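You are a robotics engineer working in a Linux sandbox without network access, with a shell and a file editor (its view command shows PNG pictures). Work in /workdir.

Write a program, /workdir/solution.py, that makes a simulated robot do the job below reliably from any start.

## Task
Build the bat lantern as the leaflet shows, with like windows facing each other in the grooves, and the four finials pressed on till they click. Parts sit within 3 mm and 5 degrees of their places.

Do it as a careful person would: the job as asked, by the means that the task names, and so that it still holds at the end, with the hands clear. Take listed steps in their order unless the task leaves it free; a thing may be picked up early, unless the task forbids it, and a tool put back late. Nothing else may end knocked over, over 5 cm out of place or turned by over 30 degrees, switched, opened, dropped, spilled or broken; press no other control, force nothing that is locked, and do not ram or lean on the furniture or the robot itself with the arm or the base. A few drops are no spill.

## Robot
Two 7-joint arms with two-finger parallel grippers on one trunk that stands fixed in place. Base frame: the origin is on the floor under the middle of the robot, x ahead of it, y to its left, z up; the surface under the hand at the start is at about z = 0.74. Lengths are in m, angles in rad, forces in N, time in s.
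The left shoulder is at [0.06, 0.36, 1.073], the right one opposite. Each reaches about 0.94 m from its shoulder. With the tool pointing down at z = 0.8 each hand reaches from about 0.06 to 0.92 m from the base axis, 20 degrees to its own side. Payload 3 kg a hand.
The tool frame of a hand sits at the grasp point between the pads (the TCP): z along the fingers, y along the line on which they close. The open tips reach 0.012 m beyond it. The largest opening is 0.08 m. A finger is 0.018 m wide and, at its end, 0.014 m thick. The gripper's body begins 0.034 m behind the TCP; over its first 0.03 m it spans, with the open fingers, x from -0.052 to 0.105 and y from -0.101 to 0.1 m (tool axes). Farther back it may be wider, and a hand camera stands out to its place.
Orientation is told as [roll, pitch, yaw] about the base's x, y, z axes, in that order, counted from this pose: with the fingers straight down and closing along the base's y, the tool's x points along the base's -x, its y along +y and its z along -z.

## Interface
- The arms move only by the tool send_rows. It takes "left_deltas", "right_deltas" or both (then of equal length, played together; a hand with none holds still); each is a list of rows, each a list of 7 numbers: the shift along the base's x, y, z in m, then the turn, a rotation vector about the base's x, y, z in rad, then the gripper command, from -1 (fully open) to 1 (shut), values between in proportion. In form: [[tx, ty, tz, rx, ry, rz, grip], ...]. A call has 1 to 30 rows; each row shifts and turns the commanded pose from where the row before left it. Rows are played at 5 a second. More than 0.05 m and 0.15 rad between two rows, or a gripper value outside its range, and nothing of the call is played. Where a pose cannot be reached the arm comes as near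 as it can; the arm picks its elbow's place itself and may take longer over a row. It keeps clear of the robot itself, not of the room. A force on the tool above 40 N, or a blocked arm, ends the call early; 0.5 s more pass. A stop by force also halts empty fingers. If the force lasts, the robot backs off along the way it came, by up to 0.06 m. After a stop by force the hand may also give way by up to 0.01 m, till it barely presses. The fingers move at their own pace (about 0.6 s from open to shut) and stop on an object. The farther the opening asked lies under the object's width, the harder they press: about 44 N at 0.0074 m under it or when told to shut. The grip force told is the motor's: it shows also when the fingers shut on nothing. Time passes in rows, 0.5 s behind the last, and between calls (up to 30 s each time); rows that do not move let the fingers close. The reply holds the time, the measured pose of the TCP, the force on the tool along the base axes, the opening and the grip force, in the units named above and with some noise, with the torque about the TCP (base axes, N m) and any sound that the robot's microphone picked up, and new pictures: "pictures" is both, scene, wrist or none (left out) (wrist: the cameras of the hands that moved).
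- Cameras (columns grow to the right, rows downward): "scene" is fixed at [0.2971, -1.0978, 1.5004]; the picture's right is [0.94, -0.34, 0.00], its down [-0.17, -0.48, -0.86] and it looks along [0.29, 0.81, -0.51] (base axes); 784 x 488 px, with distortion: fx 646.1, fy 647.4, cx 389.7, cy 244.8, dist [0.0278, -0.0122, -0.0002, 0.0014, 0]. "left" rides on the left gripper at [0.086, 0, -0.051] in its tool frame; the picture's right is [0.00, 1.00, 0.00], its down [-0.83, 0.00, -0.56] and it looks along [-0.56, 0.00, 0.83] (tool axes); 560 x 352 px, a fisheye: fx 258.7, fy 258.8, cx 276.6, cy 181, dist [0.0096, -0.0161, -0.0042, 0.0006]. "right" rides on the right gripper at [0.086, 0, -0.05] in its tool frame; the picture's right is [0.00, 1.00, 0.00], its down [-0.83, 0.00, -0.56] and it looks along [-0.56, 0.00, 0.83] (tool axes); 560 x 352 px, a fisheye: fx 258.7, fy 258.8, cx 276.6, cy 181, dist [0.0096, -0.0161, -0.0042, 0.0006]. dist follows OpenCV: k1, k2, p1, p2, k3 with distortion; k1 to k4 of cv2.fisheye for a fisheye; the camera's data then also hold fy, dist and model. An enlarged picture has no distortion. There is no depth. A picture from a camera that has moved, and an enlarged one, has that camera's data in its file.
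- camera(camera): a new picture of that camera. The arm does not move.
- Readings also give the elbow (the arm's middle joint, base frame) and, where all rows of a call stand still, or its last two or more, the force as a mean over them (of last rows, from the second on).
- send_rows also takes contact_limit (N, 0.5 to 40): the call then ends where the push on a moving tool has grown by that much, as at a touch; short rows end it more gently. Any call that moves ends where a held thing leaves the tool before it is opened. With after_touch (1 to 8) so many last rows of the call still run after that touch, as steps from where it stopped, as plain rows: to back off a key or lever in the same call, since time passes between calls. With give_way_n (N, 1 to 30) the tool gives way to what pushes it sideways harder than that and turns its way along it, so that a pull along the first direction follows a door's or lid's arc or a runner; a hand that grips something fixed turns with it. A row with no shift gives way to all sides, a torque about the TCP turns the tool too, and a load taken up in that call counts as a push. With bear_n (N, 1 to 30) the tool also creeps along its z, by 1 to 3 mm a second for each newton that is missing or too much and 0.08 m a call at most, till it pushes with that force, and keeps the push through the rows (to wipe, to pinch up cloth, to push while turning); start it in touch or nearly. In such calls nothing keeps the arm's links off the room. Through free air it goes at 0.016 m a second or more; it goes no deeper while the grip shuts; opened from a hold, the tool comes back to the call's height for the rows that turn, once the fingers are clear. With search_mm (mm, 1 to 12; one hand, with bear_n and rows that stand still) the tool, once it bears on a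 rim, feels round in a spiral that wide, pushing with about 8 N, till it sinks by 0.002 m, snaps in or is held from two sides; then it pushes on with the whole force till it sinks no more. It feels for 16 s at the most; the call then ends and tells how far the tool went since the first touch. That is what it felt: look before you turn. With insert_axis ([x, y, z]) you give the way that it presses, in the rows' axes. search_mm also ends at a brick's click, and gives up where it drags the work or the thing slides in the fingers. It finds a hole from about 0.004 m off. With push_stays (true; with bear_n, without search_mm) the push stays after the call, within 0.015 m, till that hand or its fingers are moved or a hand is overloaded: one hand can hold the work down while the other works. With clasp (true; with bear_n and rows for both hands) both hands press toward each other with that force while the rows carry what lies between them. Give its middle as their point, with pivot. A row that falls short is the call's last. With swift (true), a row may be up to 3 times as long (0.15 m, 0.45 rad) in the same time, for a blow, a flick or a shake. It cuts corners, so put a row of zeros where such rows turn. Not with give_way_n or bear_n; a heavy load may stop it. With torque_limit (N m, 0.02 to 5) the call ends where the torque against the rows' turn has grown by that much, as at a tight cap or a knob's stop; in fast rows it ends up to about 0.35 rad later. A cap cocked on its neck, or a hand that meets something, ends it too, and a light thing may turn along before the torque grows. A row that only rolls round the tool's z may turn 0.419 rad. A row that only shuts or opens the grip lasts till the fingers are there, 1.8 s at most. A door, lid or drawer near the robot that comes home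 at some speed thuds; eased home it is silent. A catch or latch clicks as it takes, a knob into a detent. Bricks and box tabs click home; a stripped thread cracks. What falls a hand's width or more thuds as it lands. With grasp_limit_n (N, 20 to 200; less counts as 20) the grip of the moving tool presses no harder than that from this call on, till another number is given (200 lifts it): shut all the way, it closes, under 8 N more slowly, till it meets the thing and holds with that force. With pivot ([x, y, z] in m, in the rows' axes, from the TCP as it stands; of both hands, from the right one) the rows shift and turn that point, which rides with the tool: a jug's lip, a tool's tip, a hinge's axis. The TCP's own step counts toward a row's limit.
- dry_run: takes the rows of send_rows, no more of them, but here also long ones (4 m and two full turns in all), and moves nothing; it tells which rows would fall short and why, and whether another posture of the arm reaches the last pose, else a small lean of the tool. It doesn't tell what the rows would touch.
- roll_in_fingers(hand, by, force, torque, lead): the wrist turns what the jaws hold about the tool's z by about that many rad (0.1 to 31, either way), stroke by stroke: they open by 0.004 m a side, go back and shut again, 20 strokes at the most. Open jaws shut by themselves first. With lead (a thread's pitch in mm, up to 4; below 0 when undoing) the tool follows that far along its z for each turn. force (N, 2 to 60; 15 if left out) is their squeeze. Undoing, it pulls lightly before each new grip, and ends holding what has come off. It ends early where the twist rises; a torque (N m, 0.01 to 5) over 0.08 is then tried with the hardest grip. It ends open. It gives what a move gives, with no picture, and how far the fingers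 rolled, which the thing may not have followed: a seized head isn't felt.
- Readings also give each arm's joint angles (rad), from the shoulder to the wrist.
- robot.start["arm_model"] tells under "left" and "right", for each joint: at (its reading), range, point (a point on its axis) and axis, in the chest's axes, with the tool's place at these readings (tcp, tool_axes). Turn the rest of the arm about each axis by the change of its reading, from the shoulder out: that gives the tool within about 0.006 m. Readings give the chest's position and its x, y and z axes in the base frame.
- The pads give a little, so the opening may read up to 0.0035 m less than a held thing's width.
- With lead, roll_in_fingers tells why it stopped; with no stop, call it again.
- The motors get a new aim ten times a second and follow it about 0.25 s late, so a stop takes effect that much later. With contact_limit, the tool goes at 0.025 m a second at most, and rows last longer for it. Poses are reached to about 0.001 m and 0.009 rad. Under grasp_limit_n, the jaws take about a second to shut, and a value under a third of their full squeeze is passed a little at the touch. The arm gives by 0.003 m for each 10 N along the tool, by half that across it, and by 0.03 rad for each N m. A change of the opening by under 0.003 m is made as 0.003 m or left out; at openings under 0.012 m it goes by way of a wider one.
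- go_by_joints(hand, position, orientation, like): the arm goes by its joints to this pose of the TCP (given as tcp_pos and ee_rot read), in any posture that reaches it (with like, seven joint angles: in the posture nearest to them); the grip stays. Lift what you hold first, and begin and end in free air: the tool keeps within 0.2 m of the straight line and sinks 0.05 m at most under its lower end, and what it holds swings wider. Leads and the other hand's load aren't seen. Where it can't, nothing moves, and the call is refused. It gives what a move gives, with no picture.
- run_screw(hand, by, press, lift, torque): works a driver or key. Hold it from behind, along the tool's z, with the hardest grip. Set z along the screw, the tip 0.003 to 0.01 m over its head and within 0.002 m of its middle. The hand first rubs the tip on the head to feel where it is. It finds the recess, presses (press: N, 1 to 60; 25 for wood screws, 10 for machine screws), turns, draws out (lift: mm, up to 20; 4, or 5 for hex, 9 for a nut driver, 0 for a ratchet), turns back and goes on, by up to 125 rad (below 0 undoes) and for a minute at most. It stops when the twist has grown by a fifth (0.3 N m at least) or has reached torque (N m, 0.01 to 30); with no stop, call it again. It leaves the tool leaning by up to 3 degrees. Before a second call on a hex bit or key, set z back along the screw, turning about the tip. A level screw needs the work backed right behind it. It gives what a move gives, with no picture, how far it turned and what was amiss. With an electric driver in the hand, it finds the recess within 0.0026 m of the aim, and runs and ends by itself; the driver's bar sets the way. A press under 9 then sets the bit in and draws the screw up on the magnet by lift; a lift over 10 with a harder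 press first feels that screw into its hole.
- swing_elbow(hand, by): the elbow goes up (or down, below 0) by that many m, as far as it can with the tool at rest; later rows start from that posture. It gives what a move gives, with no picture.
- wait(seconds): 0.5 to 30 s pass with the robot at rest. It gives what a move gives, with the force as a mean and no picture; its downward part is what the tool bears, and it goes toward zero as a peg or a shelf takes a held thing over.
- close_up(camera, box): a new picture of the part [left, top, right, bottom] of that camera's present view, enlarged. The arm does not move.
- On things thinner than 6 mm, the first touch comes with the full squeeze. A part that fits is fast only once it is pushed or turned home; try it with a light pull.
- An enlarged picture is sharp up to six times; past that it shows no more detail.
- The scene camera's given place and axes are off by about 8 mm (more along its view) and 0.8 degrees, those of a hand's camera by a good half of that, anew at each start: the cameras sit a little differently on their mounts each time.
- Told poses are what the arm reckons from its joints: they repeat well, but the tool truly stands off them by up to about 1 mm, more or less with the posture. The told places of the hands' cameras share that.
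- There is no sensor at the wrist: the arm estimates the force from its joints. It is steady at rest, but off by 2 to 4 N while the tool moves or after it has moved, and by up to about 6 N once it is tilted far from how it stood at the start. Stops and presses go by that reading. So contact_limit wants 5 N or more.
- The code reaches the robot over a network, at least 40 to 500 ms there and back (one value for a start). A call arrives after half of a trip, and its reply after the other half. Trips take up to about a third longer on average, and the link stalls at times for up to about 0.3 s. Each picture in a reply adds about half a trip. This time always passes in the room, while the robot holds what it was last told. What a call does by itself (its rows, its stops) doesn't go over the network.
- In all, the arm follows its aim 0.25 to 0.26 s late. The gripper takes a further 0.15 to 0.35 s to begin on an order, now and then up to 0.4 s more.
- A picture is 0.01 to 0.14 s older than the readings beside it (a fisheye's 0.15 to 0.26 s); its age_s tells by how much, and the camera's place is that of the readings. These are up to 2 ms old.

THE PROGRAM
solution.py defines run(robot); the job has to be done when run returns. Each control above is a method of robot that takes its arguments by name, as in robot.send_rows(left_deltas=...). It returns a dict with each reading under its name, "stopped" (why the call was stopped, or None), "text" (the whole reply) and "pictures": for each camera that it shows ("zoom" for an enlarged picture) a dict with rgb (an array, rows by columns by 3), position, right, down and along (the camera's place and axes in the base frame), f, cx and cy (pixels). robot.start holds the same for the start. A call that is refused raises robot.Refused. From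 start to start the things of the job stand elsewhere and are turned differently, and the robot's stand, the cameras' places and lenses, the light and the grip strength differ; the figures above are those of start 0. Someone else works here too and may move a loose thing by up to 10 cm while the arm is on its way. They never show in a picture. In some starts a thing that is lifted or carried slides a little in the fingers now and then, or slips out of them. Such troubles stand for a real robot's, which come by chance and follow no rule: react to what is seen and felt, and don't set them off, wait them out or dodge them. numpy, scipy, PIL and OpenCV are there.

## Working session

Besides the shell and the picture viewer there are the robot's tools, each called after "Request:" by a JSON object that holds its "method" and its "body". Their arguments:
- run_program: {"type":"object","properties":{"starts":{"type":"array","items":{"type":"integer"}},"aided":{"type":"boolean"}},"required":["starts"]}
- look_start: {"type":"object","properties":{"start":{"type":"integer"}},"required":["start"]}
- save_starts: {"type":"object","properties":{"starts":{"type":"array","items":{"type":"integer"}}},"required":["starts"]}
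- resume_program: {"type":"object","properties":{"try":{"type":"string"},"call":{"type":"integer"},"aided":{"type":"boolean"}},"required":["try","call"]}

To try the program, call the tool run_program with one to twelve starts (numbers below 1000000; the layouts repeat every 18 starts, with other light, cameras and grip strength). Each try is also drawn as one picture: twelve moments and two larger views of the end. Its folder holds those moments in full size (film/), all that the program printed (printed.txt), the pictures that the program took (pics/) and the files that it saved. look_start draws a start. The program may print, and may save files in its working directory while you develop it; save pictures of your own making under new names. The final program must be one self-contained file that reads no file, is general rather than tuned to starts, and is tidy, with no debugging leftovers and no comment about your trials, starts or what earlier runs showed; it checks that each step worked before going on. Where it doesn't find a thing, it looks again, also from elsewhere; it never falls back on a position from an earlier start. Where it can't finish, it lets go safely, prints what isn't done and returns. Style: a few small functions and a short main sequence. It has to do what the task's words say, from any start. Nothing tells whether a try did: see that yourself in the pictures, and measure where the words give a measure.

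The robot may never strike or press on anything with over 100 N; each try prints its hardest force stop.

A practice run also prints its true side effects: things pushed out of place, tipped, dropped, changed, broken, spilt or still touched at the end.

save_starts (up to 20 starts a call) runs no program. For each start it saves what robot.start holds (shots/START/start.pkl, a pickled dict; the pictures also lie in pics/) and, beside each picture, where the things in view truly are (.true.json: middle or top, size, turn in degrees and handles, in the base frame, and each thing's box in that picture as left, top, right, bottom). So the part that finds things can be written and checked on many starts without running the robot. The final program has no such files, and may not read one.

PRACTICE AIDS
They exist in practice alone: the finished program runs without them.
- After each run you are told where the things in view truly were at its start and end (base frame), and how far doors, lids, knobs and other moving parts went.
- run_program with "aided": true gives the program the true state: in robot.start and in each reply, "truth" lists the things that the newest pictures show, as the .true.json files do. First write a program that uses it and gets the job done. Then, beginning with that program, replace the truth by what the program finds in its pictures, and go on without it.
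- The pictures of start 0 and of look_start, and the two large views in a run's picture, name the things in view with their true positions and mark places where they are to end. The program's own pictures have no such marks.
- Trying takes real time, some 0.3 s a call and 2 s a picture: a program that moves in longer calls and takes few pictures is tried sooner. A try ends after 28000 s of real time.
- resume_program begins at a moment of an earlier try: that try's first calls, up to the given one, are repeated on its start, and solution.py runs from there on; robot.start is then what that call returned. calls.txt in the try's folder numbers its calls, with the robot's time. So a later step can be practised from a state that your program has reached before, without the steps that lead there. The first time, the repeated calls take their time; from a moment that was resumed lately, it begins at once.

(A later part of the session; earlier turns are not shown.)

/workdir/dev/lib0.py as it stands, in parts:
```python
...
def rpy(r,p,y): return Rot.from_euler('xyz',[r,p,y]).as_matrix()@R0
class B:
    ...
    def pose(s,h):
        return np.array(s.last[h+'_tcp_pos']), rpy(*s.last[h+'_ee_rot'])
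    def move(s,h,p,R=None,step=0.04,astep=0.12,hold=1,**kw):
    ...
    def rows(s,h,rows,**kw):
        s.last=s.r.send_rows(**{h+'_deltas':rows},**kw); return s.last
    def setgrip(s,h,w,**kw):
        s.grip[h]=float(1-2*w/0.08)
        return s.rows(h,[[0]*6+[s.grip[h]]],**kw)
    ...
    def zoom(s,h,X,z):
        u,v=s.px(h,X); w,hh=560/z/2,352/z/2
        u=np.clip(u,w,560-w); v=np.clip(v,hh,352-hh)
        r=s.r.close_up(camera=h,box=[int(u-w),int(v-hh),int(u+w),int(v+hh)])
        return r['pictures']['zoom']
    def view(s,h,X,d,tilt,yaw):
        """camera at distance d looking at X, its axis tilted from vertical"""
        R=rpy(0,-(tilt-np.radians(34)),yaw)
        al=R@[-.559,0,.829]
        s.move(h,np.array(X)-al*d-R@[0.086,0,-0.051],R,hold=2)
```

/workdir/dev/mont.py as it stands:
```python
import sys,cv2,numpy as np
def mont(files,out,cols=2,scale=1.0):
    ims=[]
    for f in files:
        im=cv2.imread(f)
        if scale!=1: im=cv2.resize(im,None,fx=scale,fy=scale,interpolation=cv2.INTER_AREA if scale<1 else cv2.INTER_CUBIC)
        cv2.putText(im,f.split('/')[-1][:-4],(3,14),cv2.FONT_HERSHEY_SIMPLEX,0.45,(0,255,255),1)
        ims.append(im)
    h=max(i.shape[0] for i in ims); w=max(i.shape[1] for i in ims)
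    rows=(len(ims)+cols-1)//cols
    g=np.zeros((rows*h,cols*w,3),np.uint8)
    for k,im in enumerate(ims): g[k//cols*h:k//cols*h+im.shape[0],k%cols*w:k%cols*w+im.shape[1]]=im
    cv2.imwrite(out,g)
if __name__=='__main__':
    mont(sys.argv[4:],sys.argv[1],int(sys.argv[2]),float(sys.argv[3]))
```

View /workdir/pics/m1.png

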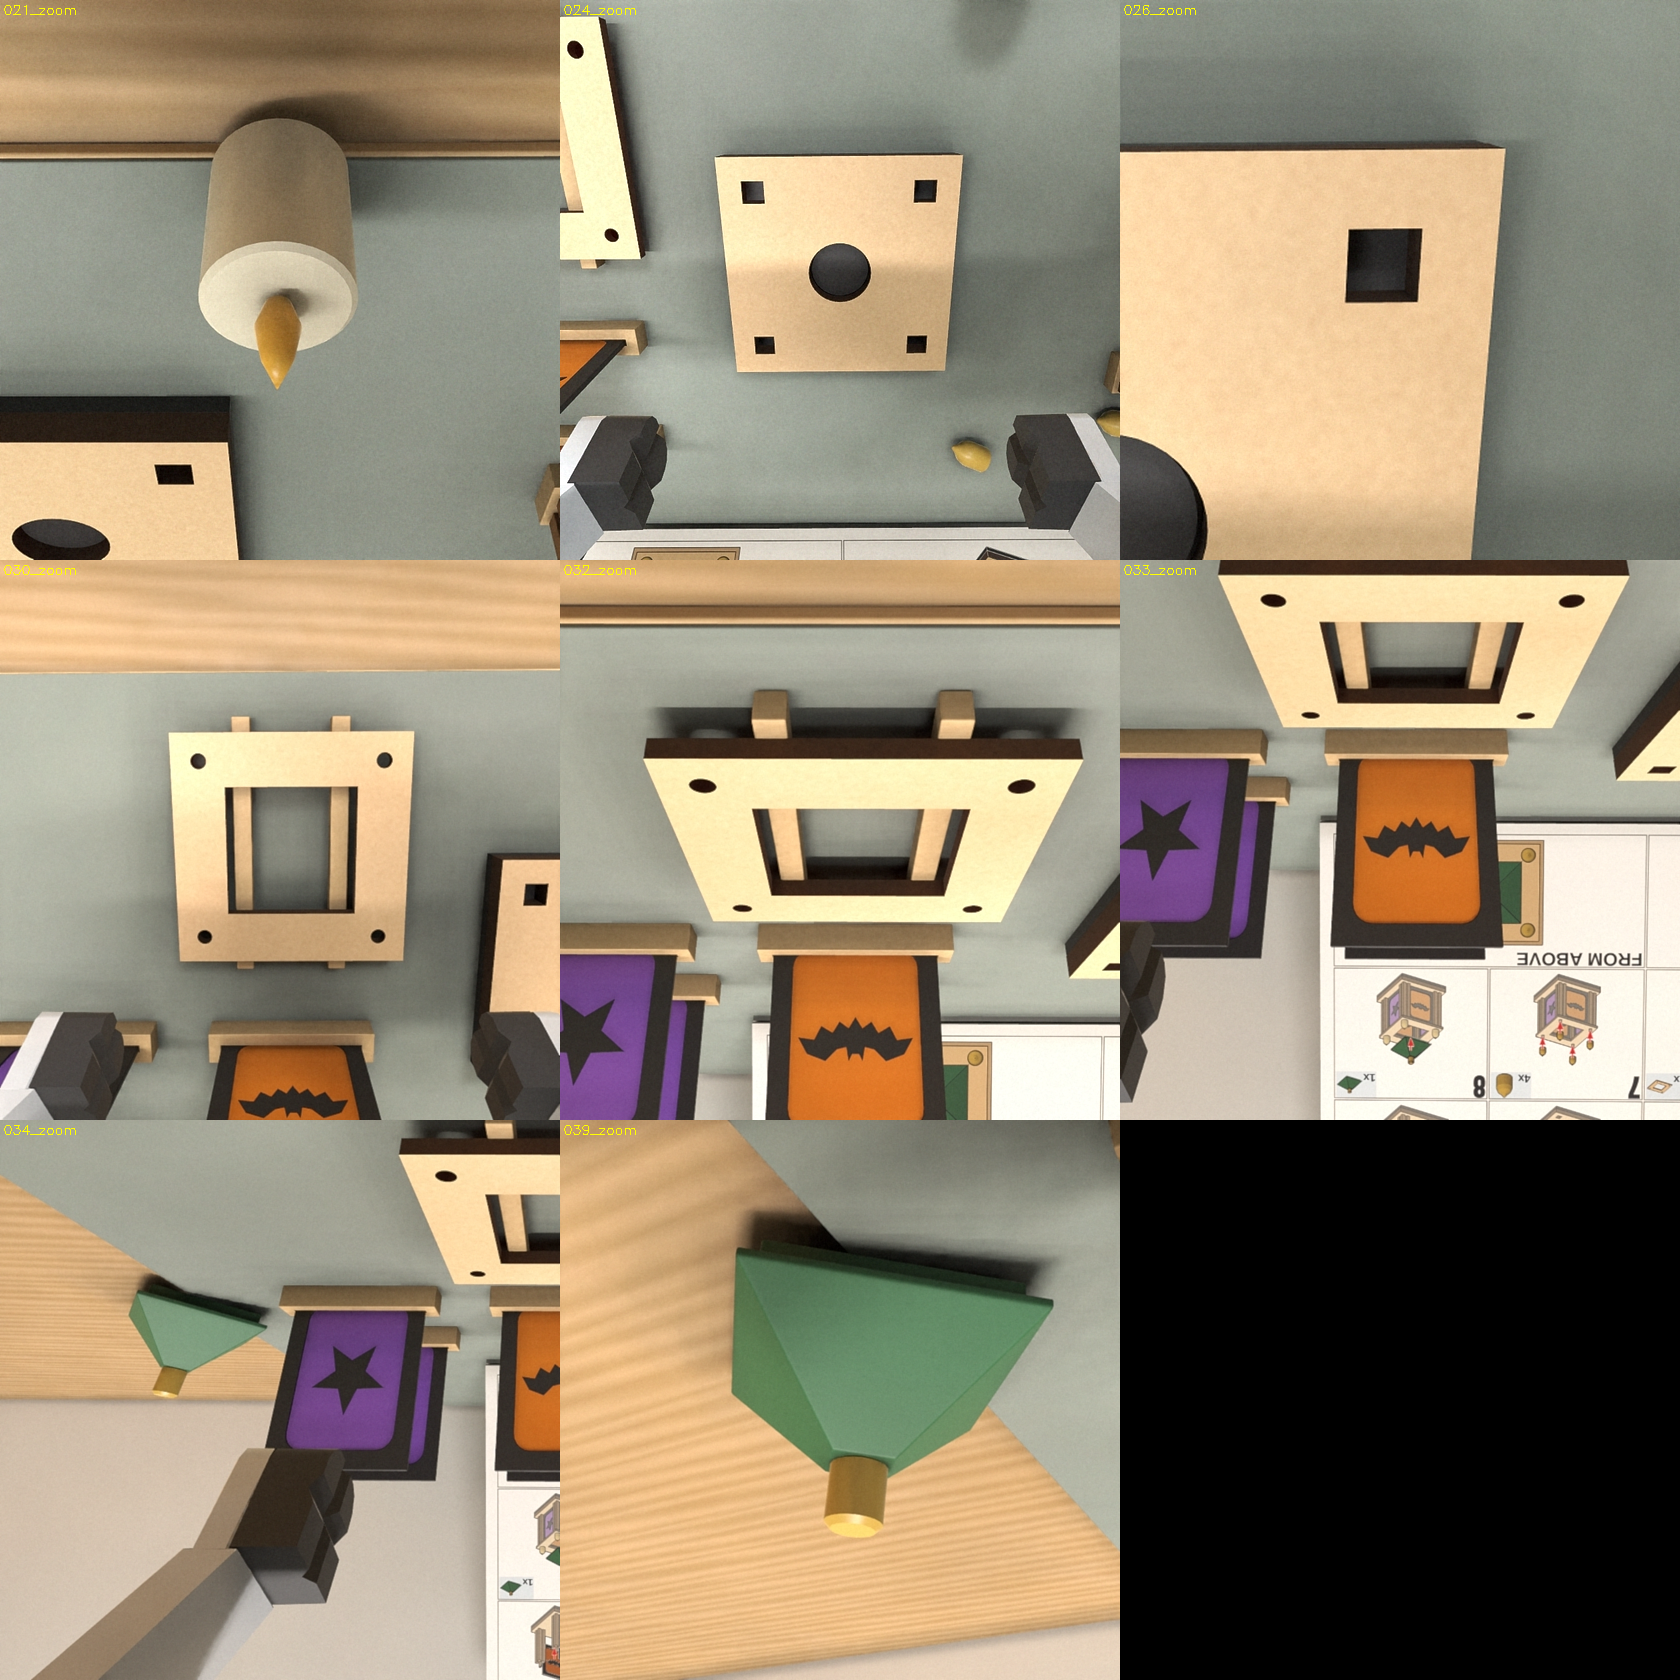

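```bash
cd /workdir; cat > /tmp/m.py <<'EOF'
import cv2,numpy as np
P='runs/003_start0/pics/'
def edgefit(g,a,b,w=4):
    a=np.array(a,float);b=np.array(b,float);t=(b-a)/np.linalg.norm(b-a);n=np.array([-t[1],t[0]])
    pts=[]
    for s in np.linspace(.15,.85,40):
        o=np.arange(-w,w+.01,.25); q=a+s*(b-a)+o[:,None]*n
        v=cv2.remap(g,q[:,0].astype('f4')[None],q[:,1].astype('f4')[None],cv2.INTER_LINEAR)[0]
        v=v**2.2 if LIN else v
        d=np.abs(np.diff(v))**2; k=d.argmax(); sl=slice(max(0,k-6),k+7); om=(o[1:]+o[:-1])/2
        pts.append(a+s*(b-a)+n*(d[sl]*om[sl]).sum()/d[sl].sum())
    vx,vy,x,y=cv2.fitLine(np.array(pts,'f4'),cv2.DIST_HUBER,0,.01,.01).ravel()
    return np.cross([x,y,1],[x+vx,y+vy,1])
def quad(g,c,w=4):
    L=[edgefit(g,c[i],c[(i+1)%4],w) for i in range(4)]
    q=[np.cross(L[i-1],L[i]) for i in range(4)]
    return np.array([p[:2]/p[2] for p in q],'f4')
LIN=False
for f,c,S in [('024',[(155,156),(402,155),(385,370),(177,371)],112),('030',[(169,172),(413,171),(403,401),(180,401)],104)]:
    g=cv2.imread(P+f+'_zoom.png')[:,:,2].astype('f4')
    q=quad(g,c); h=S/2
    k=20
    H=cv2.getPerspectiveTransform(q,(np.array([(-h,-h),(h,-h),(h,h),(-h,h)],'f4')+60)*k)
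    W=cv2.warpPerspective(g,H,(120*k,120*k),flags=cv2.INTER_LINEAR)
    m=(W>150).astype('u1')
    cs,hi=cv2.findContours(m,cv2.RETR_CCOMP,cv2.CHAIN_APPROX_NONE)
    for cc,hh in zip(cs,hi[0]):
        if hh[3]>=0 and cv2.contourArea(cc)>4000:
            x,y,w,hg=cv2.boundingRect(cc); M=cv2.moments(cc)
            print(f,round(M['m10']/M['m00']/k-60,2),round(M['m01']/M['m00']/k-60,2),w/k,hg/k,'sq',round(M['m00']**.5/k,2),'dia',round((M['m00']*4/np.pi)**.5/k,2))
g=cv2.imread(P+'005_zoom.png')
cv2.imwrite('pics/m1.png',cv2.resize(g[150:350,170:370],None,fx=5,fy=5,interpolation=cv2.INTER_CUBIC))
EOF
python3 /tmp/m.py
```

```text
024 -39.99 39.89 10.65 10.45 sq 10.36 dia 11.69
024 39.97 39.98 10.9 10.85 sq 10.63 dia 12.0
024 0.01 0.07 31.05 30.95 sq 27.34 dia 30.85
024 39.96 -39.92 10.65 10.55 sq 10.39 dia 11.72
024 -39.97 -39.96 10.65 10.6 sq 10.35 dia 11.68
030 -39.94 39.91 6.95 6.95 sq 6.07 dia 6.84
030 39.9 39.87 7.05 7.05 sq 6.13 dia 6.92
030 0.23 0.94 57.9 57.9 sq 50.51 dia 56.99
030 -39.92 -39.87 6.6 6.6 sq 5.79 dia 6.53
030 39.93 -39.97 6.75 6.7 sq 5.87 dia 6.63
030 -30.2 -54.34 13.25 5.6 sq 6.68 dia 7.53
```

View /workdir/pics/m1.png

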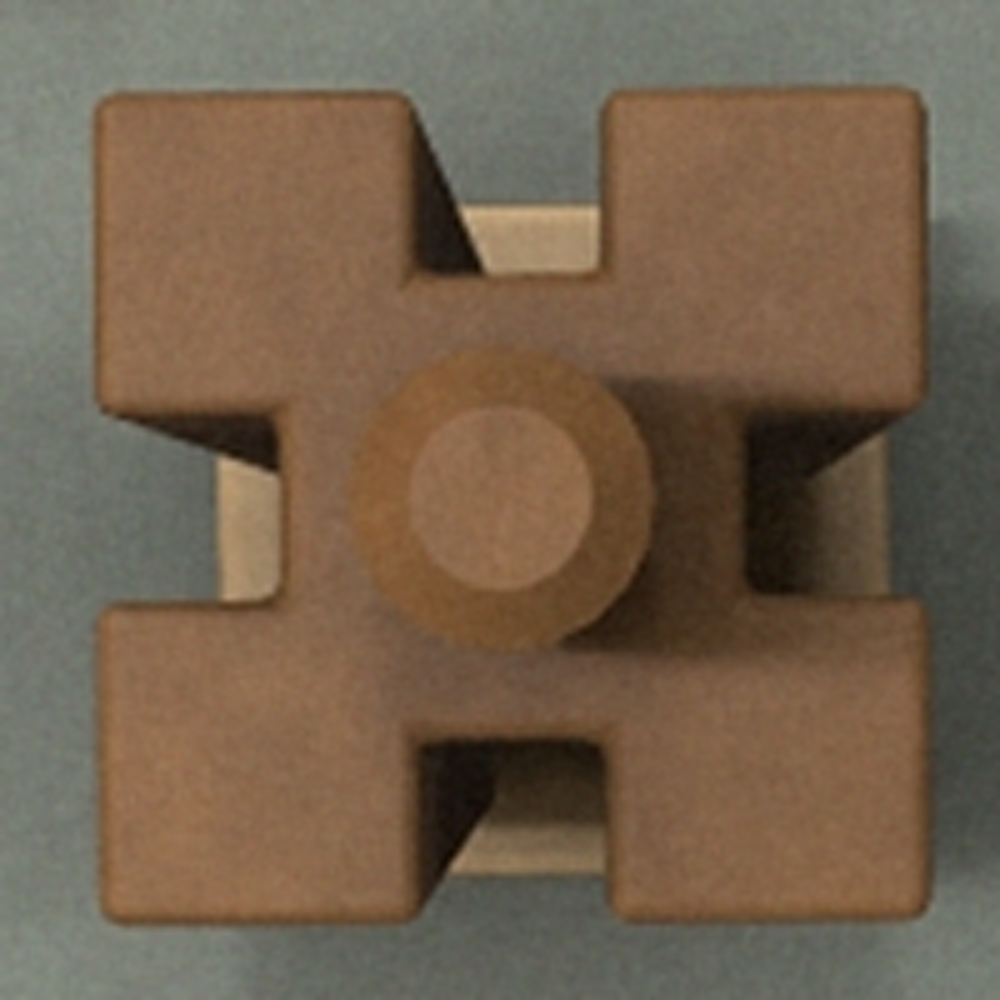

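```bash
cd /workdir; cat > dev/e2.py <<'EOF'
def run(robot):
    b=B(robot); rad=np.radians
    h='left'
    cp,cR=b.pose(h)
    def step(d,w=(0,0,0),n=1,hold=0,**kw):
        nonlocal cp,cR
        d=np.array(d,float);w=np.array(w,float)
        t=time.time()
        b.rows(h,[[*(d/n),*(w/n),b.grip[h]]]*n+[[0]*6+[b.grip[h]]]*hold,**kw)
        cp=cp+d; cR=Rot.from_rotvec(w).as_matrix()@cR
        p,R=b.pose(h)
        print(np.round(d*1000,1),n,hold,'err',np.round((p-cp)*1000,2),np.round(Rot.from_matrix(R@cR.T).as_rotvec()*1000,1),b.last[h+'_wrist_force'],b.last['clock'],b.last['stopped'])
    step([0.1,-0.1,-0.1],n=4); step([0,0,0]); step([0,0,0],hold=5)
    for k in range(6): step([0.0002,0,0])
    for k in range(6): step([-0.0002,0,0])
    for k in range(4): step([0,0.0003,0])
    for k in range(4): step([0,-0.0003,0])
    for k in range(4): step([0,0,-0.002])
    for k in range(3): step([0,0,0.002])
    for k in range(3): step([0,0,0],[0,0.003,0])
    for k in range(3): step([0,0,0],[0,-0.003,0])
    step([0.03,0,0]);step([-0.03,0,0]);step([0,0.03,0]);step([0,-0.03,0]);step([0,0,0.03]);step([0,0,-0.03],n=10)
    print(b.last['text'])
    print(robot.dry_run(left_deltas=[[0.1,0,0,0,0,0,-1],[0.1,0,0,0,0,0,-1],[0.1,0,0,0,0,0,-1],[0.1,0,0,0,0,0,-1]]))
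    # look at the left fingers with the right camera
    b.move('left',[0.55,0.05,0.97],rpy(0,0,0))
    b.setgrip('left',0.03)
    print(b.last['text'])
    b.zoom('left',b.pose('left')[0],3)
    b.setgrip('left',0.0)
    b.zoom('left',b.pose('left')[0],6)
    b.setgrip('left',0.03)
    b.move('right',[0.55,-0.3,1.0],rpy(0,0,rad(90)))
    b.view('right',[0.55,0.05,0.98],0.3,rad(85),rad(90))
    robot.camera(camera='right')
    b.zoom('right',[0.55,0.05,0.98],6)
    b.zoom('right',[0.55,0.05,1.05],1.7)
    b.move('left',[0.55,0.05,0.97],rpy(0,0,rad(-90)))
    b.zoom('right',[0.55,0.05,0.98],6)
    b.zoom('right',[0.55,0.05,1.05],1.7)
    b.move('right',[0.5,-0.35,1.0],rpy(0,0,rad(0)))
    # touch the base
    b.move('left',[0.57,-0.03,0.85],rpy(0,0,rad(0)))
    b.setgrip('left',0.0)
    b.move('left',[0.58,-0.03,0.765])
    r=b.rows('left',[[0.002,0,0,0,0,0,1]]*10,contact_limit=8); print(r['text'])
    b.rows('left',[[-0.002,0,0.01,0,0,0,1]]*5)
    b.move('left',[0.635,-0.03,0.79])
    r=b.rows('left',[[0.0,0,-0.002,0,0,0,1]]*15,contact_limit=8); print(r['text'])
    r=b.rows('left',[[0.0,0,0,0,0,0,1]]*3); print(r['text'])
    b.move('left',[0.6,-0.03,0.9])
    robot.camera(camera='left')
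EOF
cat dev/lib0.py dev/e2.py > solution.py
```

```text
(no output)
```

Request:
{"method": "run_program", "body": {"starts": [0], "aided": true}}

```text
start 0: the program ran to its end; ended at 99 s after 68 calls; force stops 0; side effects: none; picture: runs/004_start0/film.png
truly, at the start (base frame, m): lantern base middle [0.66, -0.03, 0.754], turned -90.0 degrees; pillar candle middle [0.524, 0.041, 0.775], turned -52.0 degrees; grooved post middle [0.65, 0.205, 0.804], turned -90.0 degrees; bat window middle [0.7, -0.18, 0.791], turned -90.0 degrees; grooved post middle [0.65, 0.135, 0.804], turned -90.0 degrees; bat window middle [0.77, -0.18, 0.791], turned -90.0 degrees; grooved post middle [0.725, 0.205, 0.804], turned -90.0 degrees; star window middle [0.7, -0.29, 0.791], turned -90.0 degrees; grooved post middle [0.725, 0.135, 0.804], turned -90.0 degrees; star window middle [0.77, -0.29, 0.791], turned -90.0 degrees; top frame middle [0.6, -0.18, 0.758], turned -90.0 degrees; lantern roof middle [0.735, -0.401, 0.77], turned -38.0 degrees; finial middle [0.736, 0.24, 0.753], turned 7.0 degrees; finial middle [0.78, 0.047, 0.753], turned -26.0 degrees; finial middle [0.758, 0.131, 0.753], turned -10.0 degrees; finial middle [0.614, 0.181, 0.753], turned -15.0 degrees
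truly, at the end (base frame, m): lantern base middle [0.666, -0.03, 0.754], turned -90.0 degrees; pillar candle middle [0.524, 0.041, 0.775], turned -52.0 degrees; grooved post middle [0.65, 0.205, 0.804], turned -90.0 degrees; bat window middle [0.7, -0.18, 0.791], turned -90.0 degrees; grooved post middle [0.65, 0.135, 0.804], turned -90.0 degrees; bat window middle [0.77, -0.18, 0.791], turned -90.0 degrees; grooved post middle [0.725, 0.205, 0.804], turned -90.0 degrees; star window middle [0.7, -0.29, 0.791], turned -90.0 degrees; grooved post middle [0.725, 0.135, 0.804], turned -90.0 degrees; star window middle [0.77, -0.29, 0.791], turned -90.0 degrees; top frame middle [0.6, -0.18, 0.758], turned -90.0 degrees; lantern roof middle [0.735, -0.401, 0.77], turned -38.0 degrees; finial middle [0.78, 0.047, 0.753], turned -26.0 degrees; finial middle [0.758, 0.131, 0.753], turned -10.0 degrees; finial middle [0.614, 0.181, 0.753], turned -15.0 degrees; bat lantern kit board middle [0.78, -0.03, 0.749], turned -90.0 degrees
3, 0.21, 1.2321]
right_tcp_pos: [0.4987, -0.3498, 1.0012]
right_ee_rot: [0.002, -0.006, -0.005]
right_wrist_force: [0.5, -0.3, 1.6]
right_torque: [-0.1, 0.1, -0.01]
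right_opening: 0.0799
right_finger_force: 0.1
right_joint angles: [-0.131, -0.236, 0.152, 2.527, 0.049, 0.843, -0.009]
right_elbow: [0.067, -0.348, 1.3991]
left joints allow a turn about the tool's z of: [4.887, -1.92]
chest position: [0.0001, 0.0001, 1.0729]
chest axes: [[1.0, 0.0, 0.0], [0.0, 1.0, 0.0], [0.0, 0.0, 1.0]]
left err [0.3 1.  0.1] [-0.    -0.002  0.002] [-0.4, -0.1, -0.2] [0.499, 0.831, 0.112, 1.58, -0.122, 0.74, 0.663] 91.2
clock: 94.3
left_tcp_pos: [0.635, -0.0299, 0.7741]
left_ee_rot: [0.0, 0.0, -0.002]
left_wrist_force: [-0.8, -0.8, 1.5]
left_torque: [0.23, -0.26, 0.07]
left_opening: 0.0
left_finger_force: 34.0
left_joint angles: [0.503, 0.862, 0.108, 1.567, -0.124, 0.719, 0.665]
left_elbow: [0.313, 0.2111, 1.216]
right_tcp_pos: [0.4987, -0.3498, 1.0012]
right_ee_rot: [0.002, -0.006, -0.005]
right_wrist_force: [-0.6, -0.3, 1.4]
right_torque: [0.04, -0.18, 0.04]
right_opening: 0.0799
right_finger_force: 0.0
right_joint angles: [-0.131, -0.236, 0.152, 2.527, 0.049, 0.845, -0.009]
right_elbow: [0.067, -0.348, 1.3991]
left joints allow a turn about the tool's z of: [4.712, -1.92]
chest position: [0.0001, 0.0001, 1.0729]
chest axes: [[1.0, 0.0, 0.0], [0.0, 1.0, 0.0], [0.0, 0.0, 1.0]]
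stopped in row 11 (left hand): the force on the tool changed by as much as was asked; the commanded pose now lies on the row's line, as far along as the tool got
clock: 95.8
left_tcp_pos: [0.6351, -0.03, 0.774]
left_ee_rot: [0.0, 0.0, -0.002]
left_wrist_force: [-0.8, -0.8, 1.6]
left_mean force: [-0.81, -0.89, 1.63]
left_torque: [0.23, -0.25, 0.07]
left_opening: 0.0
left_finger_force: 34.1
left_joint angles: [0.503, 0.862, 0.108, 1.567, -0.124, 0.719, 0.665]
left_elbow: [0.313, 0.2111, 1.216]
right_tcp_pos: [0.4987, -0.3498, 1.0012]
right_ee_rot: [0.002, -0.006, -0.005]
right_wrist_force: [-0.5, -0.3, 1.2]
right_mean force: [-0.54, -0.29, 1.32]
right_torque: [0.04, -0.18, 0.04]
right_opening: 0.0799
right_finger_force: 0.1
right_joint angles: [-0.131, -0.236, 0.152, 2.527, 0.049, 0.845, -0.009]
right_elbow: [0.067, -0.348, 1.3991]
left joints allow a turn about the tool's z of: [4.712, -1.92]
chest position: [0.0001, 0.0001, 1.0729]
chest axes: [[1.0, 0.0, 0.0], [0.0, 1.0, 0.0], [0.0, 0.0, 1.0]]
left err [-0.1 -0.3  0.3] [0. 0. 0.] [0.2, 0.0, -0.2] [0.504, 0.555, 0.136, 1.742, -0.096, 0.85, 0.684] 97.8
```

```bash
cd /workdir; R=$(ls -d runs/* | tail -1); grep -v -E "^(right_|chest|left_elbow)" $R/printed.txt;  python3 dev/mont.py pics/m1.png 3 1 $(ls $R/pics/*.png | grep -v 000_)
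```

```text
[ 100. -100. -100.] 4 0 err [-0.4 -0.7  0.7] [ 2.  3. -2.] [-1.5, 0.5, 0.8] 1.6 None
[0. 0. 0.] 1 0 err [-0.4 -0.1 -0.1] [ 0.  0. -2.] [-2.6, 1.0, 1.0] 2.7 None
[0. 0. 0.] 1 5 err [-0.4 -0.1 -0.1] [ 0.  0. -2.] [-2.6, 1.0, 0.9] 4.8 None
[0.2 0.  0. ] 1 0 err [-0.6 -0.1 -0.1] [ 0.  0. -2.] [-2.6, 1.0, 1.0] 6.0 None
[0.2 0.  0. ] 1 0 err [ 0.2 -0.8  0.1] [ 0.  0. -2.] [-2.0, 0.4, -0.2] 7.1 None
[0.2 0.  0. ] 1 0 err [ 0.1 -0.8  0. ] [ 0.  0. -2.] [-1.9, 0.3, -0.2] 8.3 None
[0.2 0.  0. ] 1 0 err [-0.2 -0.8  0. ] [ 0.  0. -2.] [-1.9, 0.3, -0.2] 9.4 None
[0.2 0.  0. ] 1 0 err [-0.3 -0.8  0. ] [ 0.  0. -2.] [-1.9, 0.3, -0.2] 10.5 None
[0.2 0.  0. ] 1 0 err [-0.5 -0.8  0. ] [ 0.  0. -2.] [-1.8, 0.4, -0.1] 11.7 None
[-0.2  0.   0. ] 1 0 err [-0.3 -0.8  0. ] [ 0.  0. -2.] [-1.9, 0.3, -0.1] 12.8 None
[-0.2  0.   0. ] 1 0 err [-0.1 -0.8  0. ] [ 0.  0. -2.] [-1.9, 0.3, -0.1] 14.1 None
[-0.2  0.   0. ] 1 0 err [ 0.1 -0.8  0. ] [ 0.  0. -2.] [-1.8, 0.4, -0.2] 15.2 None
[-0.2  0.   0. ] 1 0 err [ 0.3 -0.8  0. ] [ 0.  0. -2.] [-1.9, 0.4, -0.2] 16.3 None
[-0.2  0.   0. ] 1 0 err [ 0.5 -0.8  0. ] [ 0.  0. -2.] [-1.9, 0.3, -0.2] 17.5 None
[-0.2  0.   0. ] 1 0 err [-0.2 -0.5  0.1] [ 0.  0. -2.] [-1.3, 1.0, -0.4] 18.6 None
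[0.  0.3 0. ] 1 0 err [-0.3 -0.8  0.1] [ 0.  0. -2.] [-1.3, 1.0, -0.3] 19.8 None
[0.  0.3 0. ] 1 0 err [0.2 0.  0. ] [ 0.  0. -2.] [-1.4, 0.5, 0.0] 20.9 None
[0.  0.3 0. ] 1 0 err [ 0.1 -0.3  0. ] [ 0.  0. -2.] [-1.4, 0.5, 0.0] 22.1 None
[0.  0.3 0. ] 1 0 err [ 0.1 -0.6  0. ] [ 0.  0. -2.] [-1.3, 0.6, 0.0] 23.2 None
[ 0.  -0.3  0. ] 1 0 err [ 0.1 -0.3  0. ] [ 0.  0. -2.] [-1.4, 0.5, 0.0] 24.4 None
[ 0.  -0.3  0. ] 1 0 err [0.1 0.  0. ] [ 0.  0. -2.] [-1.4, 0.5, 0.0] 25.5 None
[ 0.  -0.3  0. ] 1 0 err [0.1 0.3 0. ] [ 0.  0. -2.] [-1.3, 0.5, 0.0] 26.6 None
[ 0.  -0.3  0. ] 1 0 err [-0.5 -0.5  0.2] [ 0.  0. -2.] [-1.0, -0.1, -0.1] 27.8 None
[ 0.  0. -2.] 1 0 err [-0.4 -0.3  0. ] [ 0.  0. -2.] [-0.3, -0.3, 1.0] 28.9 None
[ 0.  0. -2.] 1 0 err [-0.5 -0.5 -0.1] [ 0.  0. -2.] [-0.7, -0.6, 2.2] 30.0 None
[ 0.  0. -2.] 1 0 err [-0.4 -0.4  0.1] [ 0.  0. -2.] [-1.2, -0.1, 0.8] 31.2 None
[ 0.  0. -2.] 1 0 err [-0.3 -0.5 -0.1] [ 0.  0. -2.] [-1.1, -0.2, 0.9] 32.3 None
[0. 0. 2.] 1 0 err [-0.4 -0.2  0.3] [ 0.  0. -2.] [-0.4, -1.0, 0.4] 33.4 None
[0. 0. 2.] 1 0 err [-0.1 -0.5  0.1] [ 0.  0. -2.] [0.0, -0.4, -0.2] 34.5 None
[0. 0. 2.] 1 0 err [-0.2 -0.4  0. ] [ 0.  0. -2.] [-0.3, -0.3, -0.3] 35.6 None
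[0. 0. 0.] 1 0 err [-0.3 -0.4 -0.1] [-0. -3. -2.] [-0.3, -0.4, -0.3] 36.8 None
[0. 0. 0.] 1 0 err [-0.4 -0.3 -0.1] [ 3.  2. -2.] [0.1, 0.4, -0.7] 37.9 None
[0. 0. 0.] 1 0 err [-0.2 -0.4  0. ] [ 3. -1. -2.] [0.2, 0.4, -0.6] 39.0 None
[0. 0. 0.] 1 0 err [-0.2 -0.4  0. ] [ 3.  2. -2.] [0.2, 0.4, -0.6] 40.2 None
[0. 0. 0.] 1 0 err [-0.1 -0.5  0. ] [-0. -4. -2.] [0.1, -0.1, -1.1] 41.3 None
[0. 0. 0.] 1 0 err [-0.3 -0.4  0. ] [-0. -1. -2.] [0.1, 0.0, -1.1] 42.4 None
[30.  0.  0.] 1 0 err [0.2 0.  0.5] [ 0.  1. -2.] [-2.2, -1.4, -0.4] 43.6 None
[-30.   0.   0.] 1 0 err [-0.3  0.5  0. ] [-0. -2. -2.] [-0.9, -1.1, 0.2] 44.7 None
[ 0. 30.  0.] 1 0 err [ 0.4 -0.4  0.4] [-2. -1. -2.] [-0.8, -1.5, 0.9] 45.9 None
[  0. -30.   0.] 1 0 err [ 0.  -0.3 -0.1] [ 2. -1. -0.] [0.1, 0.6, 1.0] 47.0 None
[ 0.  0. 30.] 1 0 err [ 0.   0.  -0.1] [ 0. -1. -0.] [0.3, 0.1, 0.1] 48.1 None
[  0.   0. -30.] 10 0 err [-0.2  0.  -0.4] [-0. -1. -2.] [0.1, -0.1, 1.5] 51.0 None
clock: 51.0
left_tcp_pos: [0.5918, 0.1638, 0.9404]
left_ee_rot: [0.002, 0.001, -0.002]
left_wrist_force: [0.1, -0.1, 1.5]
left_torque: [0.11, 0.04, 0.14]
left_opening: 0.0799
left_finger_force: 0.1
left_joint angles: [0.169, 0.229, 0.188, 2.136, -0.061, 0.784, 0.394]
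left joints allow a turn about the tool's z of: [4.538, -1.745]
{'stopped': None, 'text': 'left hand would fall short: row 3, 4 (row 3: the arm is stretched; short by 0.054 m and 0.0 rad; no clear posture reaches the last pose from here)', 'left hand would fall short': 'row 3, 4 (row 3: the arm is stretched; short by 0.054 m and 0.0 rad; no clear posture reaches the last pose from here)', 'truth': [{'name': 'lantern base', 'centre': [0.66, -0.03, 0.754], 'size': [0.112, 0.112, 0.016], 'yaw': -90.0, 'tilt': 0, 'foot_top_z': [0.746, 0.762]}, {'name': 'pillar candle', 'centre': [0.524, 0.041, 0.775], 'size': [0.03, 0.03, 0.059], 'yaw': -52.0, 'tilt': 0, 'foot_top_z': [0.746, 0.805]}, {'name': 'grooved post', 'centre': [0.65, 0.205, 0.804], 'size': [0.018, 0.018, 0.116], 'yaw': -90.0, 'tilt': 0, 'foot_top_z': [0.746, 0.862]}, {'name': 'bat window', 'centre': [0.7, -0.18, 0.791], 'size': [0.069, 0.003, 0.09], 'yaw': -90.0, 'tilt': 0, 'foot_top_z': [0.746, 0.836]}, {'name': 'grooved post', 'centre': [0.65, 0.135, 0.804], 'size': [0.018, 0.018, 0.116], 'yaw': -90.0, 'tilt': 0, 'foot_top_z': [0.746, 0.862]}, {'name': 'bat window', 'centre': [0.77, -0.18, 0.791], 'size': [0.069, 0.003, 0.09], 'yaw': -90.0, 'tilt': 0, 'foot_top_z': [0.746, 0.836]}, {'name': 'grooved post', 'centre': [0.725, 0.205, 0.804], 'size': [0.018, 0.018, 0.116], 'yaw': -90.0, 'tilt': 0, 'foot_top_z': [0.746, 0.862]}, {'name': 'star window', 'centre': [0.7, -0.29, 0.791], 'size': [0.069, 0.003, 0.09], 'yaw': -90.0, 'tilt': 0, 'foot_top_z': [0.746, 0.836]}, {'name': 'grooved post', 'centre': [0.725, 0.135, 0.804], 'size': [0.018, 0.018, 0.116], 'yaw': -90.0, 'tilt': 0, 'foot_top_z': [0.746, 0.862]}, {'name': 'star window', 'centre': [0.77, -0.29, 0.791], 'size': [0.069, 0.003, 0.09], 'yaw': -90.0, 'tilt': 0,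 'foot_top_z': [0.746, 0.836]}, {'name': 'top frame', 'centre': [0.6, -0.18, 0.758], 'size': [0.104, 0.104, 0.006], 'yaw': -90.0, 'tilt': 0, 'foot_top_z': [0.755, 0.761]}, {'name': 'lantern roof', 'centre': [0.735, -0.401, 0.77], 'size': [0.066, 0.066, 0.051], 'yaw': -38.0, 'tilt': 7, 'foot_top_z': [0.739, 0.801]}, {'name': 'finial', 'centre': [0.736, 0.24, 0.753], 'size': [0.015, 0.015, 0.022], 'yaw': 7.0, 'tilt': 90, 'foot_top_z': [0.744, 0.762]}, {'name': 'finial', 'centre': [0.78, 0.047, 0.753], 'size': [0.015, 0.015, 0.022], 'yaw': -26.0, 'tilt': 90, 'foot_top_z': [0.744, 0.762]}, {'name': 'finial', 'centre': [0.758, 0.131, 0.753], 'size': [0.015, 0.015, 0.022], 'yaw': -10.0, 'tilt': 90, 'foot_top_z': [0.744, 0.762]}, {'name': 'finial', 'centre': [0.614, 0.181, 0.753], 'size': [0.015, 0.015, 0.022], 'yaw': -15.0, 'tilt': 90, 'foot_top_z': [0.744, 0.762]}], 'pictures': {}}
left err [-0.1 -0.5  0.4] [ 0.004  0.001 -0.002] [0.6, 0.3, 0.1] [0.307, 0.22, 0.265, 2.065, -0.077, 0.869, 0.616] 53.4
clock: 55.1
left_tcp_pos: [0.55, 0.0497, 0.9705]
left_ee_rot: [0.002, 0.001, -0.002]
left_wrist_force: [0.5, 0.2, 0.1]
left_mean force: [0.49, 0.19, 0.1]
left_torque: [0.02, 0.06, 0.01]
left_opening: 0.0302
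left_finger_force: 0.2
left_joint angles: [0.307, 0.22, 0.265, 2.065, -0.075, 0.867, 0.616]
left joints allow a turn about the tool's z of: [4.887, -1.396]
right err [ 0.8 -0.1  0.1] [ 0.      0.001  -0.0018] [-0.9, -1.2, 0.7] [0.211, -0.066, -0.089, 2.344, -0.009, 0.867, -1.442] 63.2
right err [ 0.4  -0.04  0.08] [-0.0021 -0.0063  0.0004] [-0.8, -0.4, 3.0] [0.295, -0.03, -0.122, 2.306, 1.094, 1.03, -2.087] 66.1
left err [ 0.3 -0.4  0.9] [ 0.      0.003  -0.0002] [-2.1, -1.4, -1.2] [0.155, 0.232, 0.424, 2.063, -0.122, 0.873, -0.923] 72.0
right err [-1.2  0.2  1.3] [ 0.002 -0.006 -0.007] [-0.2, -0.3, 2.0] [-0.131, -0.236, 0.152, 2.527, 0.049, 0.845, -0.009] 77.4
left err [-0.1  0.   0.1] [-0.001  0.004  0.   ] [0.5, -0.5, 0.2] [0.52, 0.579, 0.141, 1.854, -0.113, 0.721, 0.724] 81.3
left err [ 0.4 -0.2 -0.3] [0. 0. 0.] [0.9, -1.6, 0.6] [0.534, 0.771, 0.113, 1.775, -0.136, 0.606, 0.726] 84.8
clock: 87.7
left_tcp_pos: [0.6, -0.0298, 0.7644]
left_ee_rot: [-0.001, 0.004, -0.002]
left_wrist_force: [-1.6, -0.7, 1.3]
left_torque: [0.0, -0.13, 0.0]
left_opening: 0.0
left_finger_force: 33.5
left_joint angles: [0.52, 0.81, 0.113, 1.702, -0.133, 0.641, 0.703]
left joints allow a turn about the tool's z of: [4.887, -1.92]
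left err [0.3 1.  0.1] [-0.    -0.002  0.002] [-0.4, -0.1, -0.2] [0.499, 0.831, 0.112, 1.58, -0.122, 0.74, 0.663] 91.2
clock: 94.3
left_tcp_pos: [0.635, -0.0299, 0.7741]
left_ee_rot: [0.0, 0.0, -0.002]
left_wrist_force: [-0.8, -0.8, 1.5]
left_torque: [0.23, -0.26, 0.07]
left_opening: 0.0
left_finger_force: 34.0
left_joint angles: [0.503, 0.862, 0.108, 1.567, -0.124, 0.719, 0.665]
left joints allow a turn about the tool's z of: [4.712, -1.92]
stopped in row 11 (left hand): the force on the tool changed by as much as was asked; the commanded pose now lies on the row's line, as far along as the tool got
clock: 95.8
left_tcp_pos: [0.6351, -0.03, 0.774]
left_ee_rot: [0.0, 0.0, -0.002]
left_wrist_force: [-0.8, -0.8, 1.6]
left_mean force: [-0.81, -0.89, 1.63]
left_torque: [0.23, -0.25, 0.07]
left_opening: 0.0
left_finger_force: 34.1
left_joint angles: [0.503, 0.862, 0.108, 1.567, -0.124, 0.719, 0.665]
left joints allow a turn about the tool's z of: [4.712, -1.92]
left err [-0.1 -0.3  0.3] [0. 0. 0.] [0.2, 0.0, -0.2] [0.504, 0.555, 0.136, 1.742, -0.096, 0.85, 0.684] 97.8
```

View /workdir/pics/m1.png

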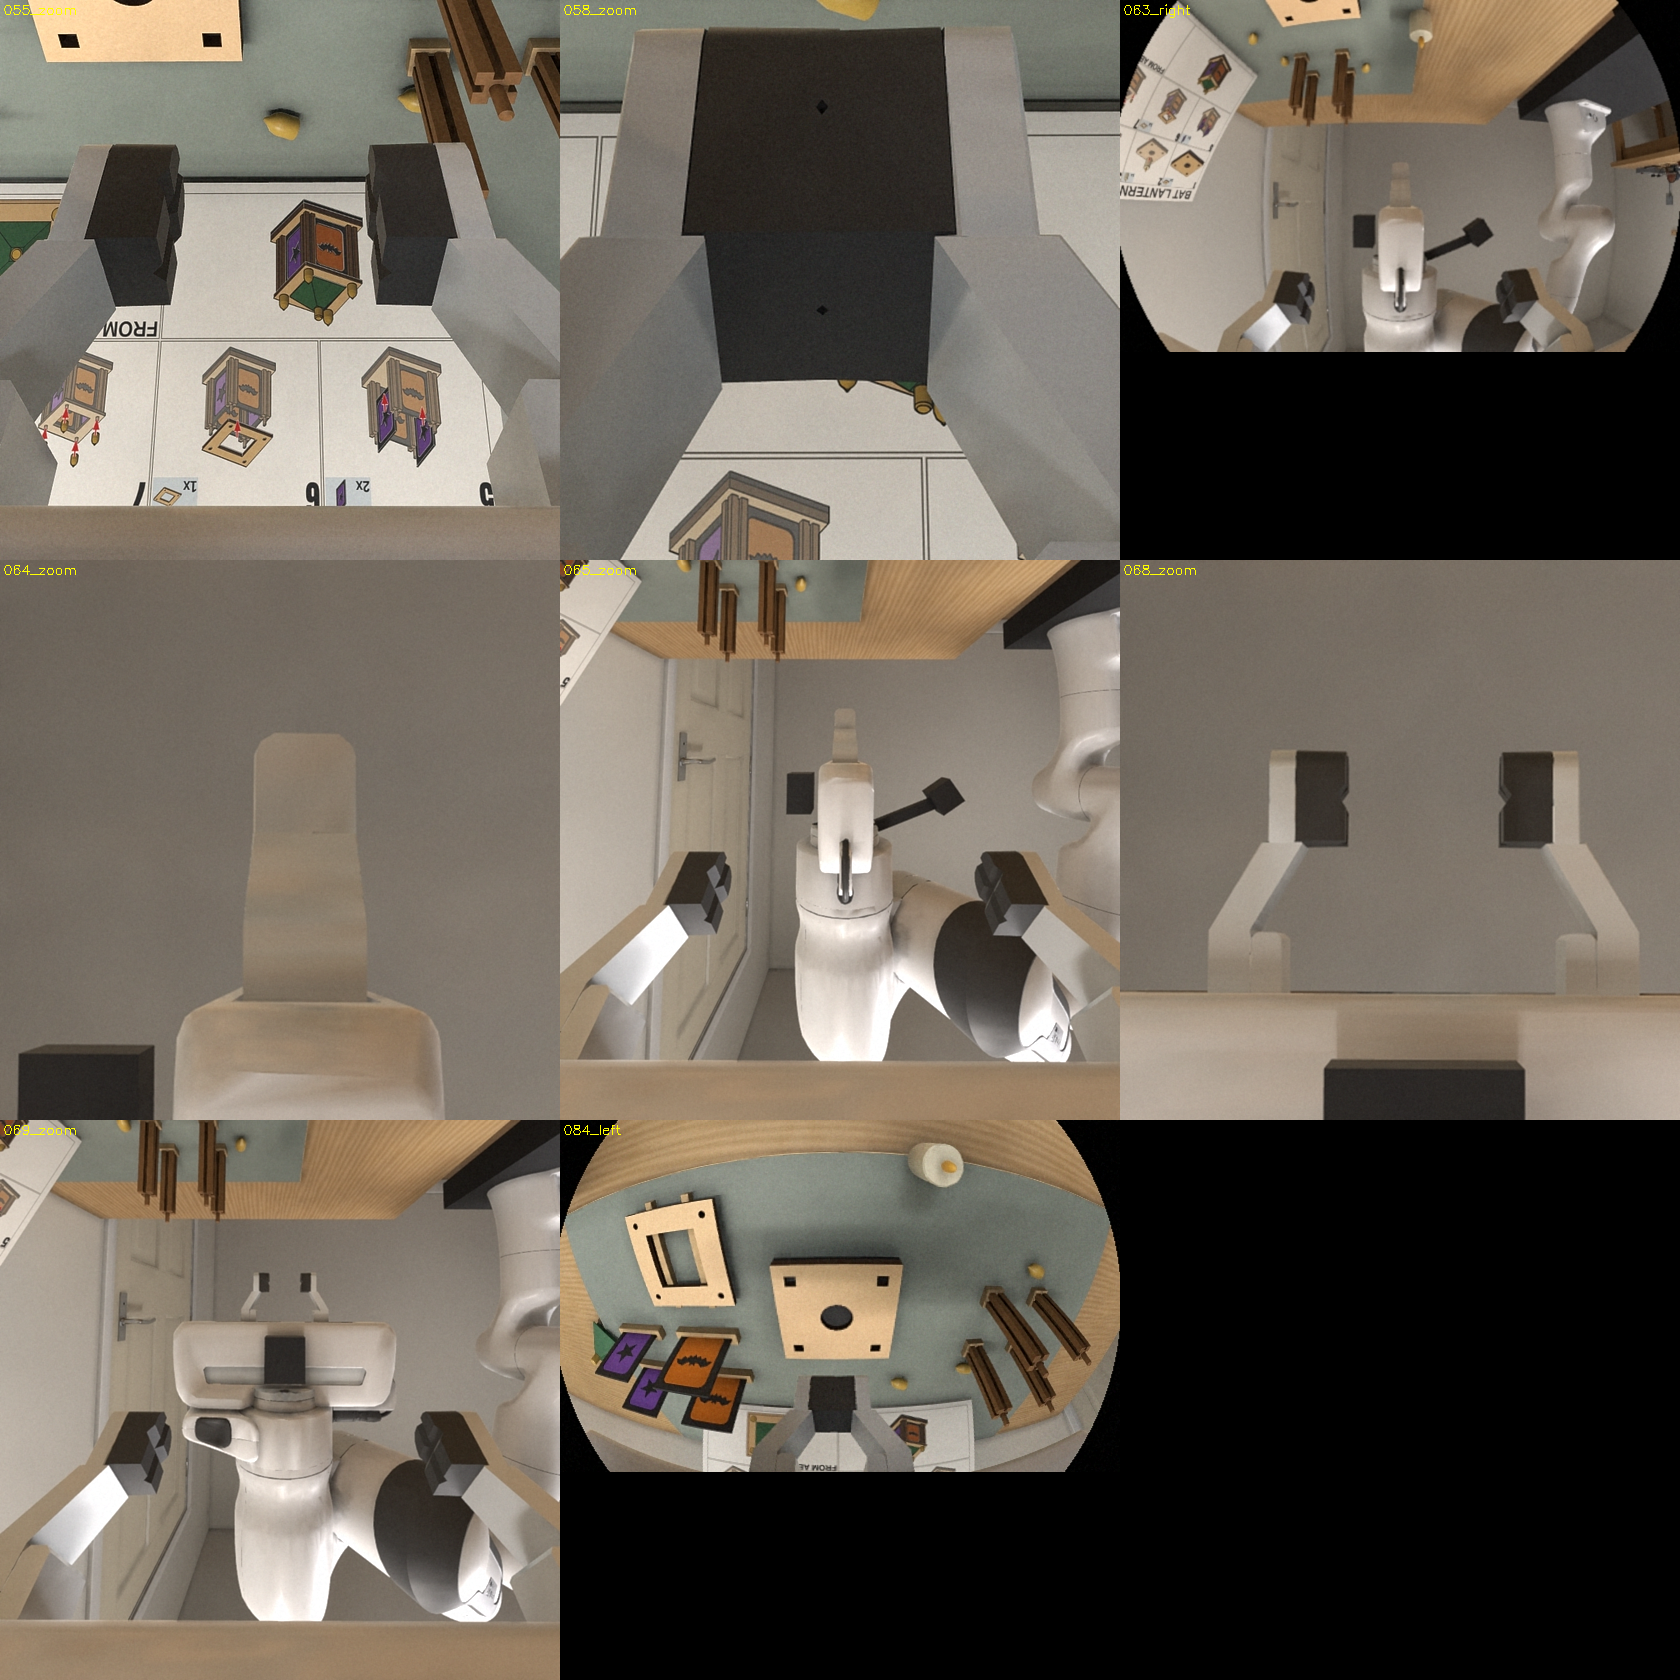

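```bash
cd /workdir; cat > dev/e3.py <<'EOF'
def run(robot):
    b=B(robot); rad=np.radians
    def pick(h,p,R,w,up=0.08):
        p=np.array(p)
        b.move(h,p+[0,0,up],R); b.setgrip(h,w); b.move(h,p+[0,0,.01],R); b.move(h,p,R); b.setgrip(h,0); b.rows(h,[[0]*6+[1]]*2)
        print('held',b.last[h+'_opening'],b.last[h+'_finger_force'],b.last[h+'_wrist_force'])
        b.move(h,p+[0,0,.02],R,step=0.005);b.move(h,p+[0,0,up],R)
        print('held',b.last[h+'_opening'],b.last[h+'_finger_force'],b.last[h+'_wrist_force'])
    def put(h,p,R,w,up=0.08):
        p=np.array(p)
        b.move(h,p+[0,0,up],R); b.move(h,p+[0,0,.015],R); b.move(h,p,R,step=0.003,contact_limit=8); print(b.last['text'].splitlines()[-1]); b.setgrip(h,w); b.move(h,p+[0,0,up],R)
    I=rpy(0,0,0)
    b.move('right',[0.5,-0.3,1.0],rpy(0,0,rad(90)))
    b.view('right',[0.5,0.02,0.93],0.22,rad(85),rad(90))
    pick('left',[0.65,0.135,0.838],I,0.04,0.14)
    b.move('left',[0.5,0.02,1.01],I)
    b.zoom('right',[0.5,0.02,0.925],6); b.zoom('right',[0.5,0.02,0.97],2.5)
    b.zoom('left',[0.5,0.02,0.925],6); b.zoom('left',[0.5,0.02,0.97],2)
    put('left',[0.65,0.135,0.838],I,0.04,0.14)
    pick('left',[0.524,0.041,0.775],I,0.06,0.14)
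    b.move('left',[0.5,0.02,0.96],I)
    b.zoom('right',[0.5,0.02,0.95],4); b.zoom('left',[0.5,0.02,0.95],3)
    put('left',[0.55,0.1,0.775],I,0.06,0.14)
    b.move('right',[0.5,-0.3,1.0],rpy(0,0,rad(90)))
    b.move('right',[0.5,-0.3,1.0],rpy(0,0,0))
    b.move('left',[0.5,0.25,1.0],rpy(0,0,rad(-90)))
    b.view('left',[0.5,-0.06,0.93],0.24,rad(85),rad(-90))
    pick('right',[0.6,-0.18-0.0405,0.764],I,0.045,0.14)
    b.move('right',[0.5,-0.1,0.96],I)
    b.zoom('left',[0.5,-0.06,0.95],3); b.zoom('right',[0.5,-0.06,0.95],1.6)
    put('right',[0.6,-0.18-0.0405,0.764],I,0.045,0.14)
    pick('right',[0.735,-0.401,0.797],rpy(0,0,rad(-38)),0.04,0.14)
    b.move('right',[0.5,-0.06,0.98],I)
    b.zoom('left',[0.5,-0.06,0.95],4); b.zoom('right',[0.5,-0.06,0.95],2)
    put('right',[0.58,-0.33,0.797],I,0.04,0.14)
    pick('right',[0.7,-0.29,0.828],rpy(0,0,rad(90)),0.02,0.14)
    b.move('right',[0.5,-0.06,1.0],I)
    b.zoom('left',[0.5,-0.06,0.95],3); b.zoom('right',[0.5,-0.06,0.95],2);b.zoom('right',[0.5,-0.06,0.918],4)
    put('right',[0.7,-0.29,0.828],rpy(0,0,rad(90)),0.02,0.14)
    pick('right',[0.7,-0.18,0.828],I,0.08,0.14)
    b.move('right',[0.5,-0.06,1.0],I)
    b.zoom('right',[0.5,-0.06,0.95],2)
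    put('right',[0.7,-0.18,0.828],I,0.08,0.14)
EOF
cat dev/lib0.py dev/e3.py > solution.py
```

```text
(no output)
```

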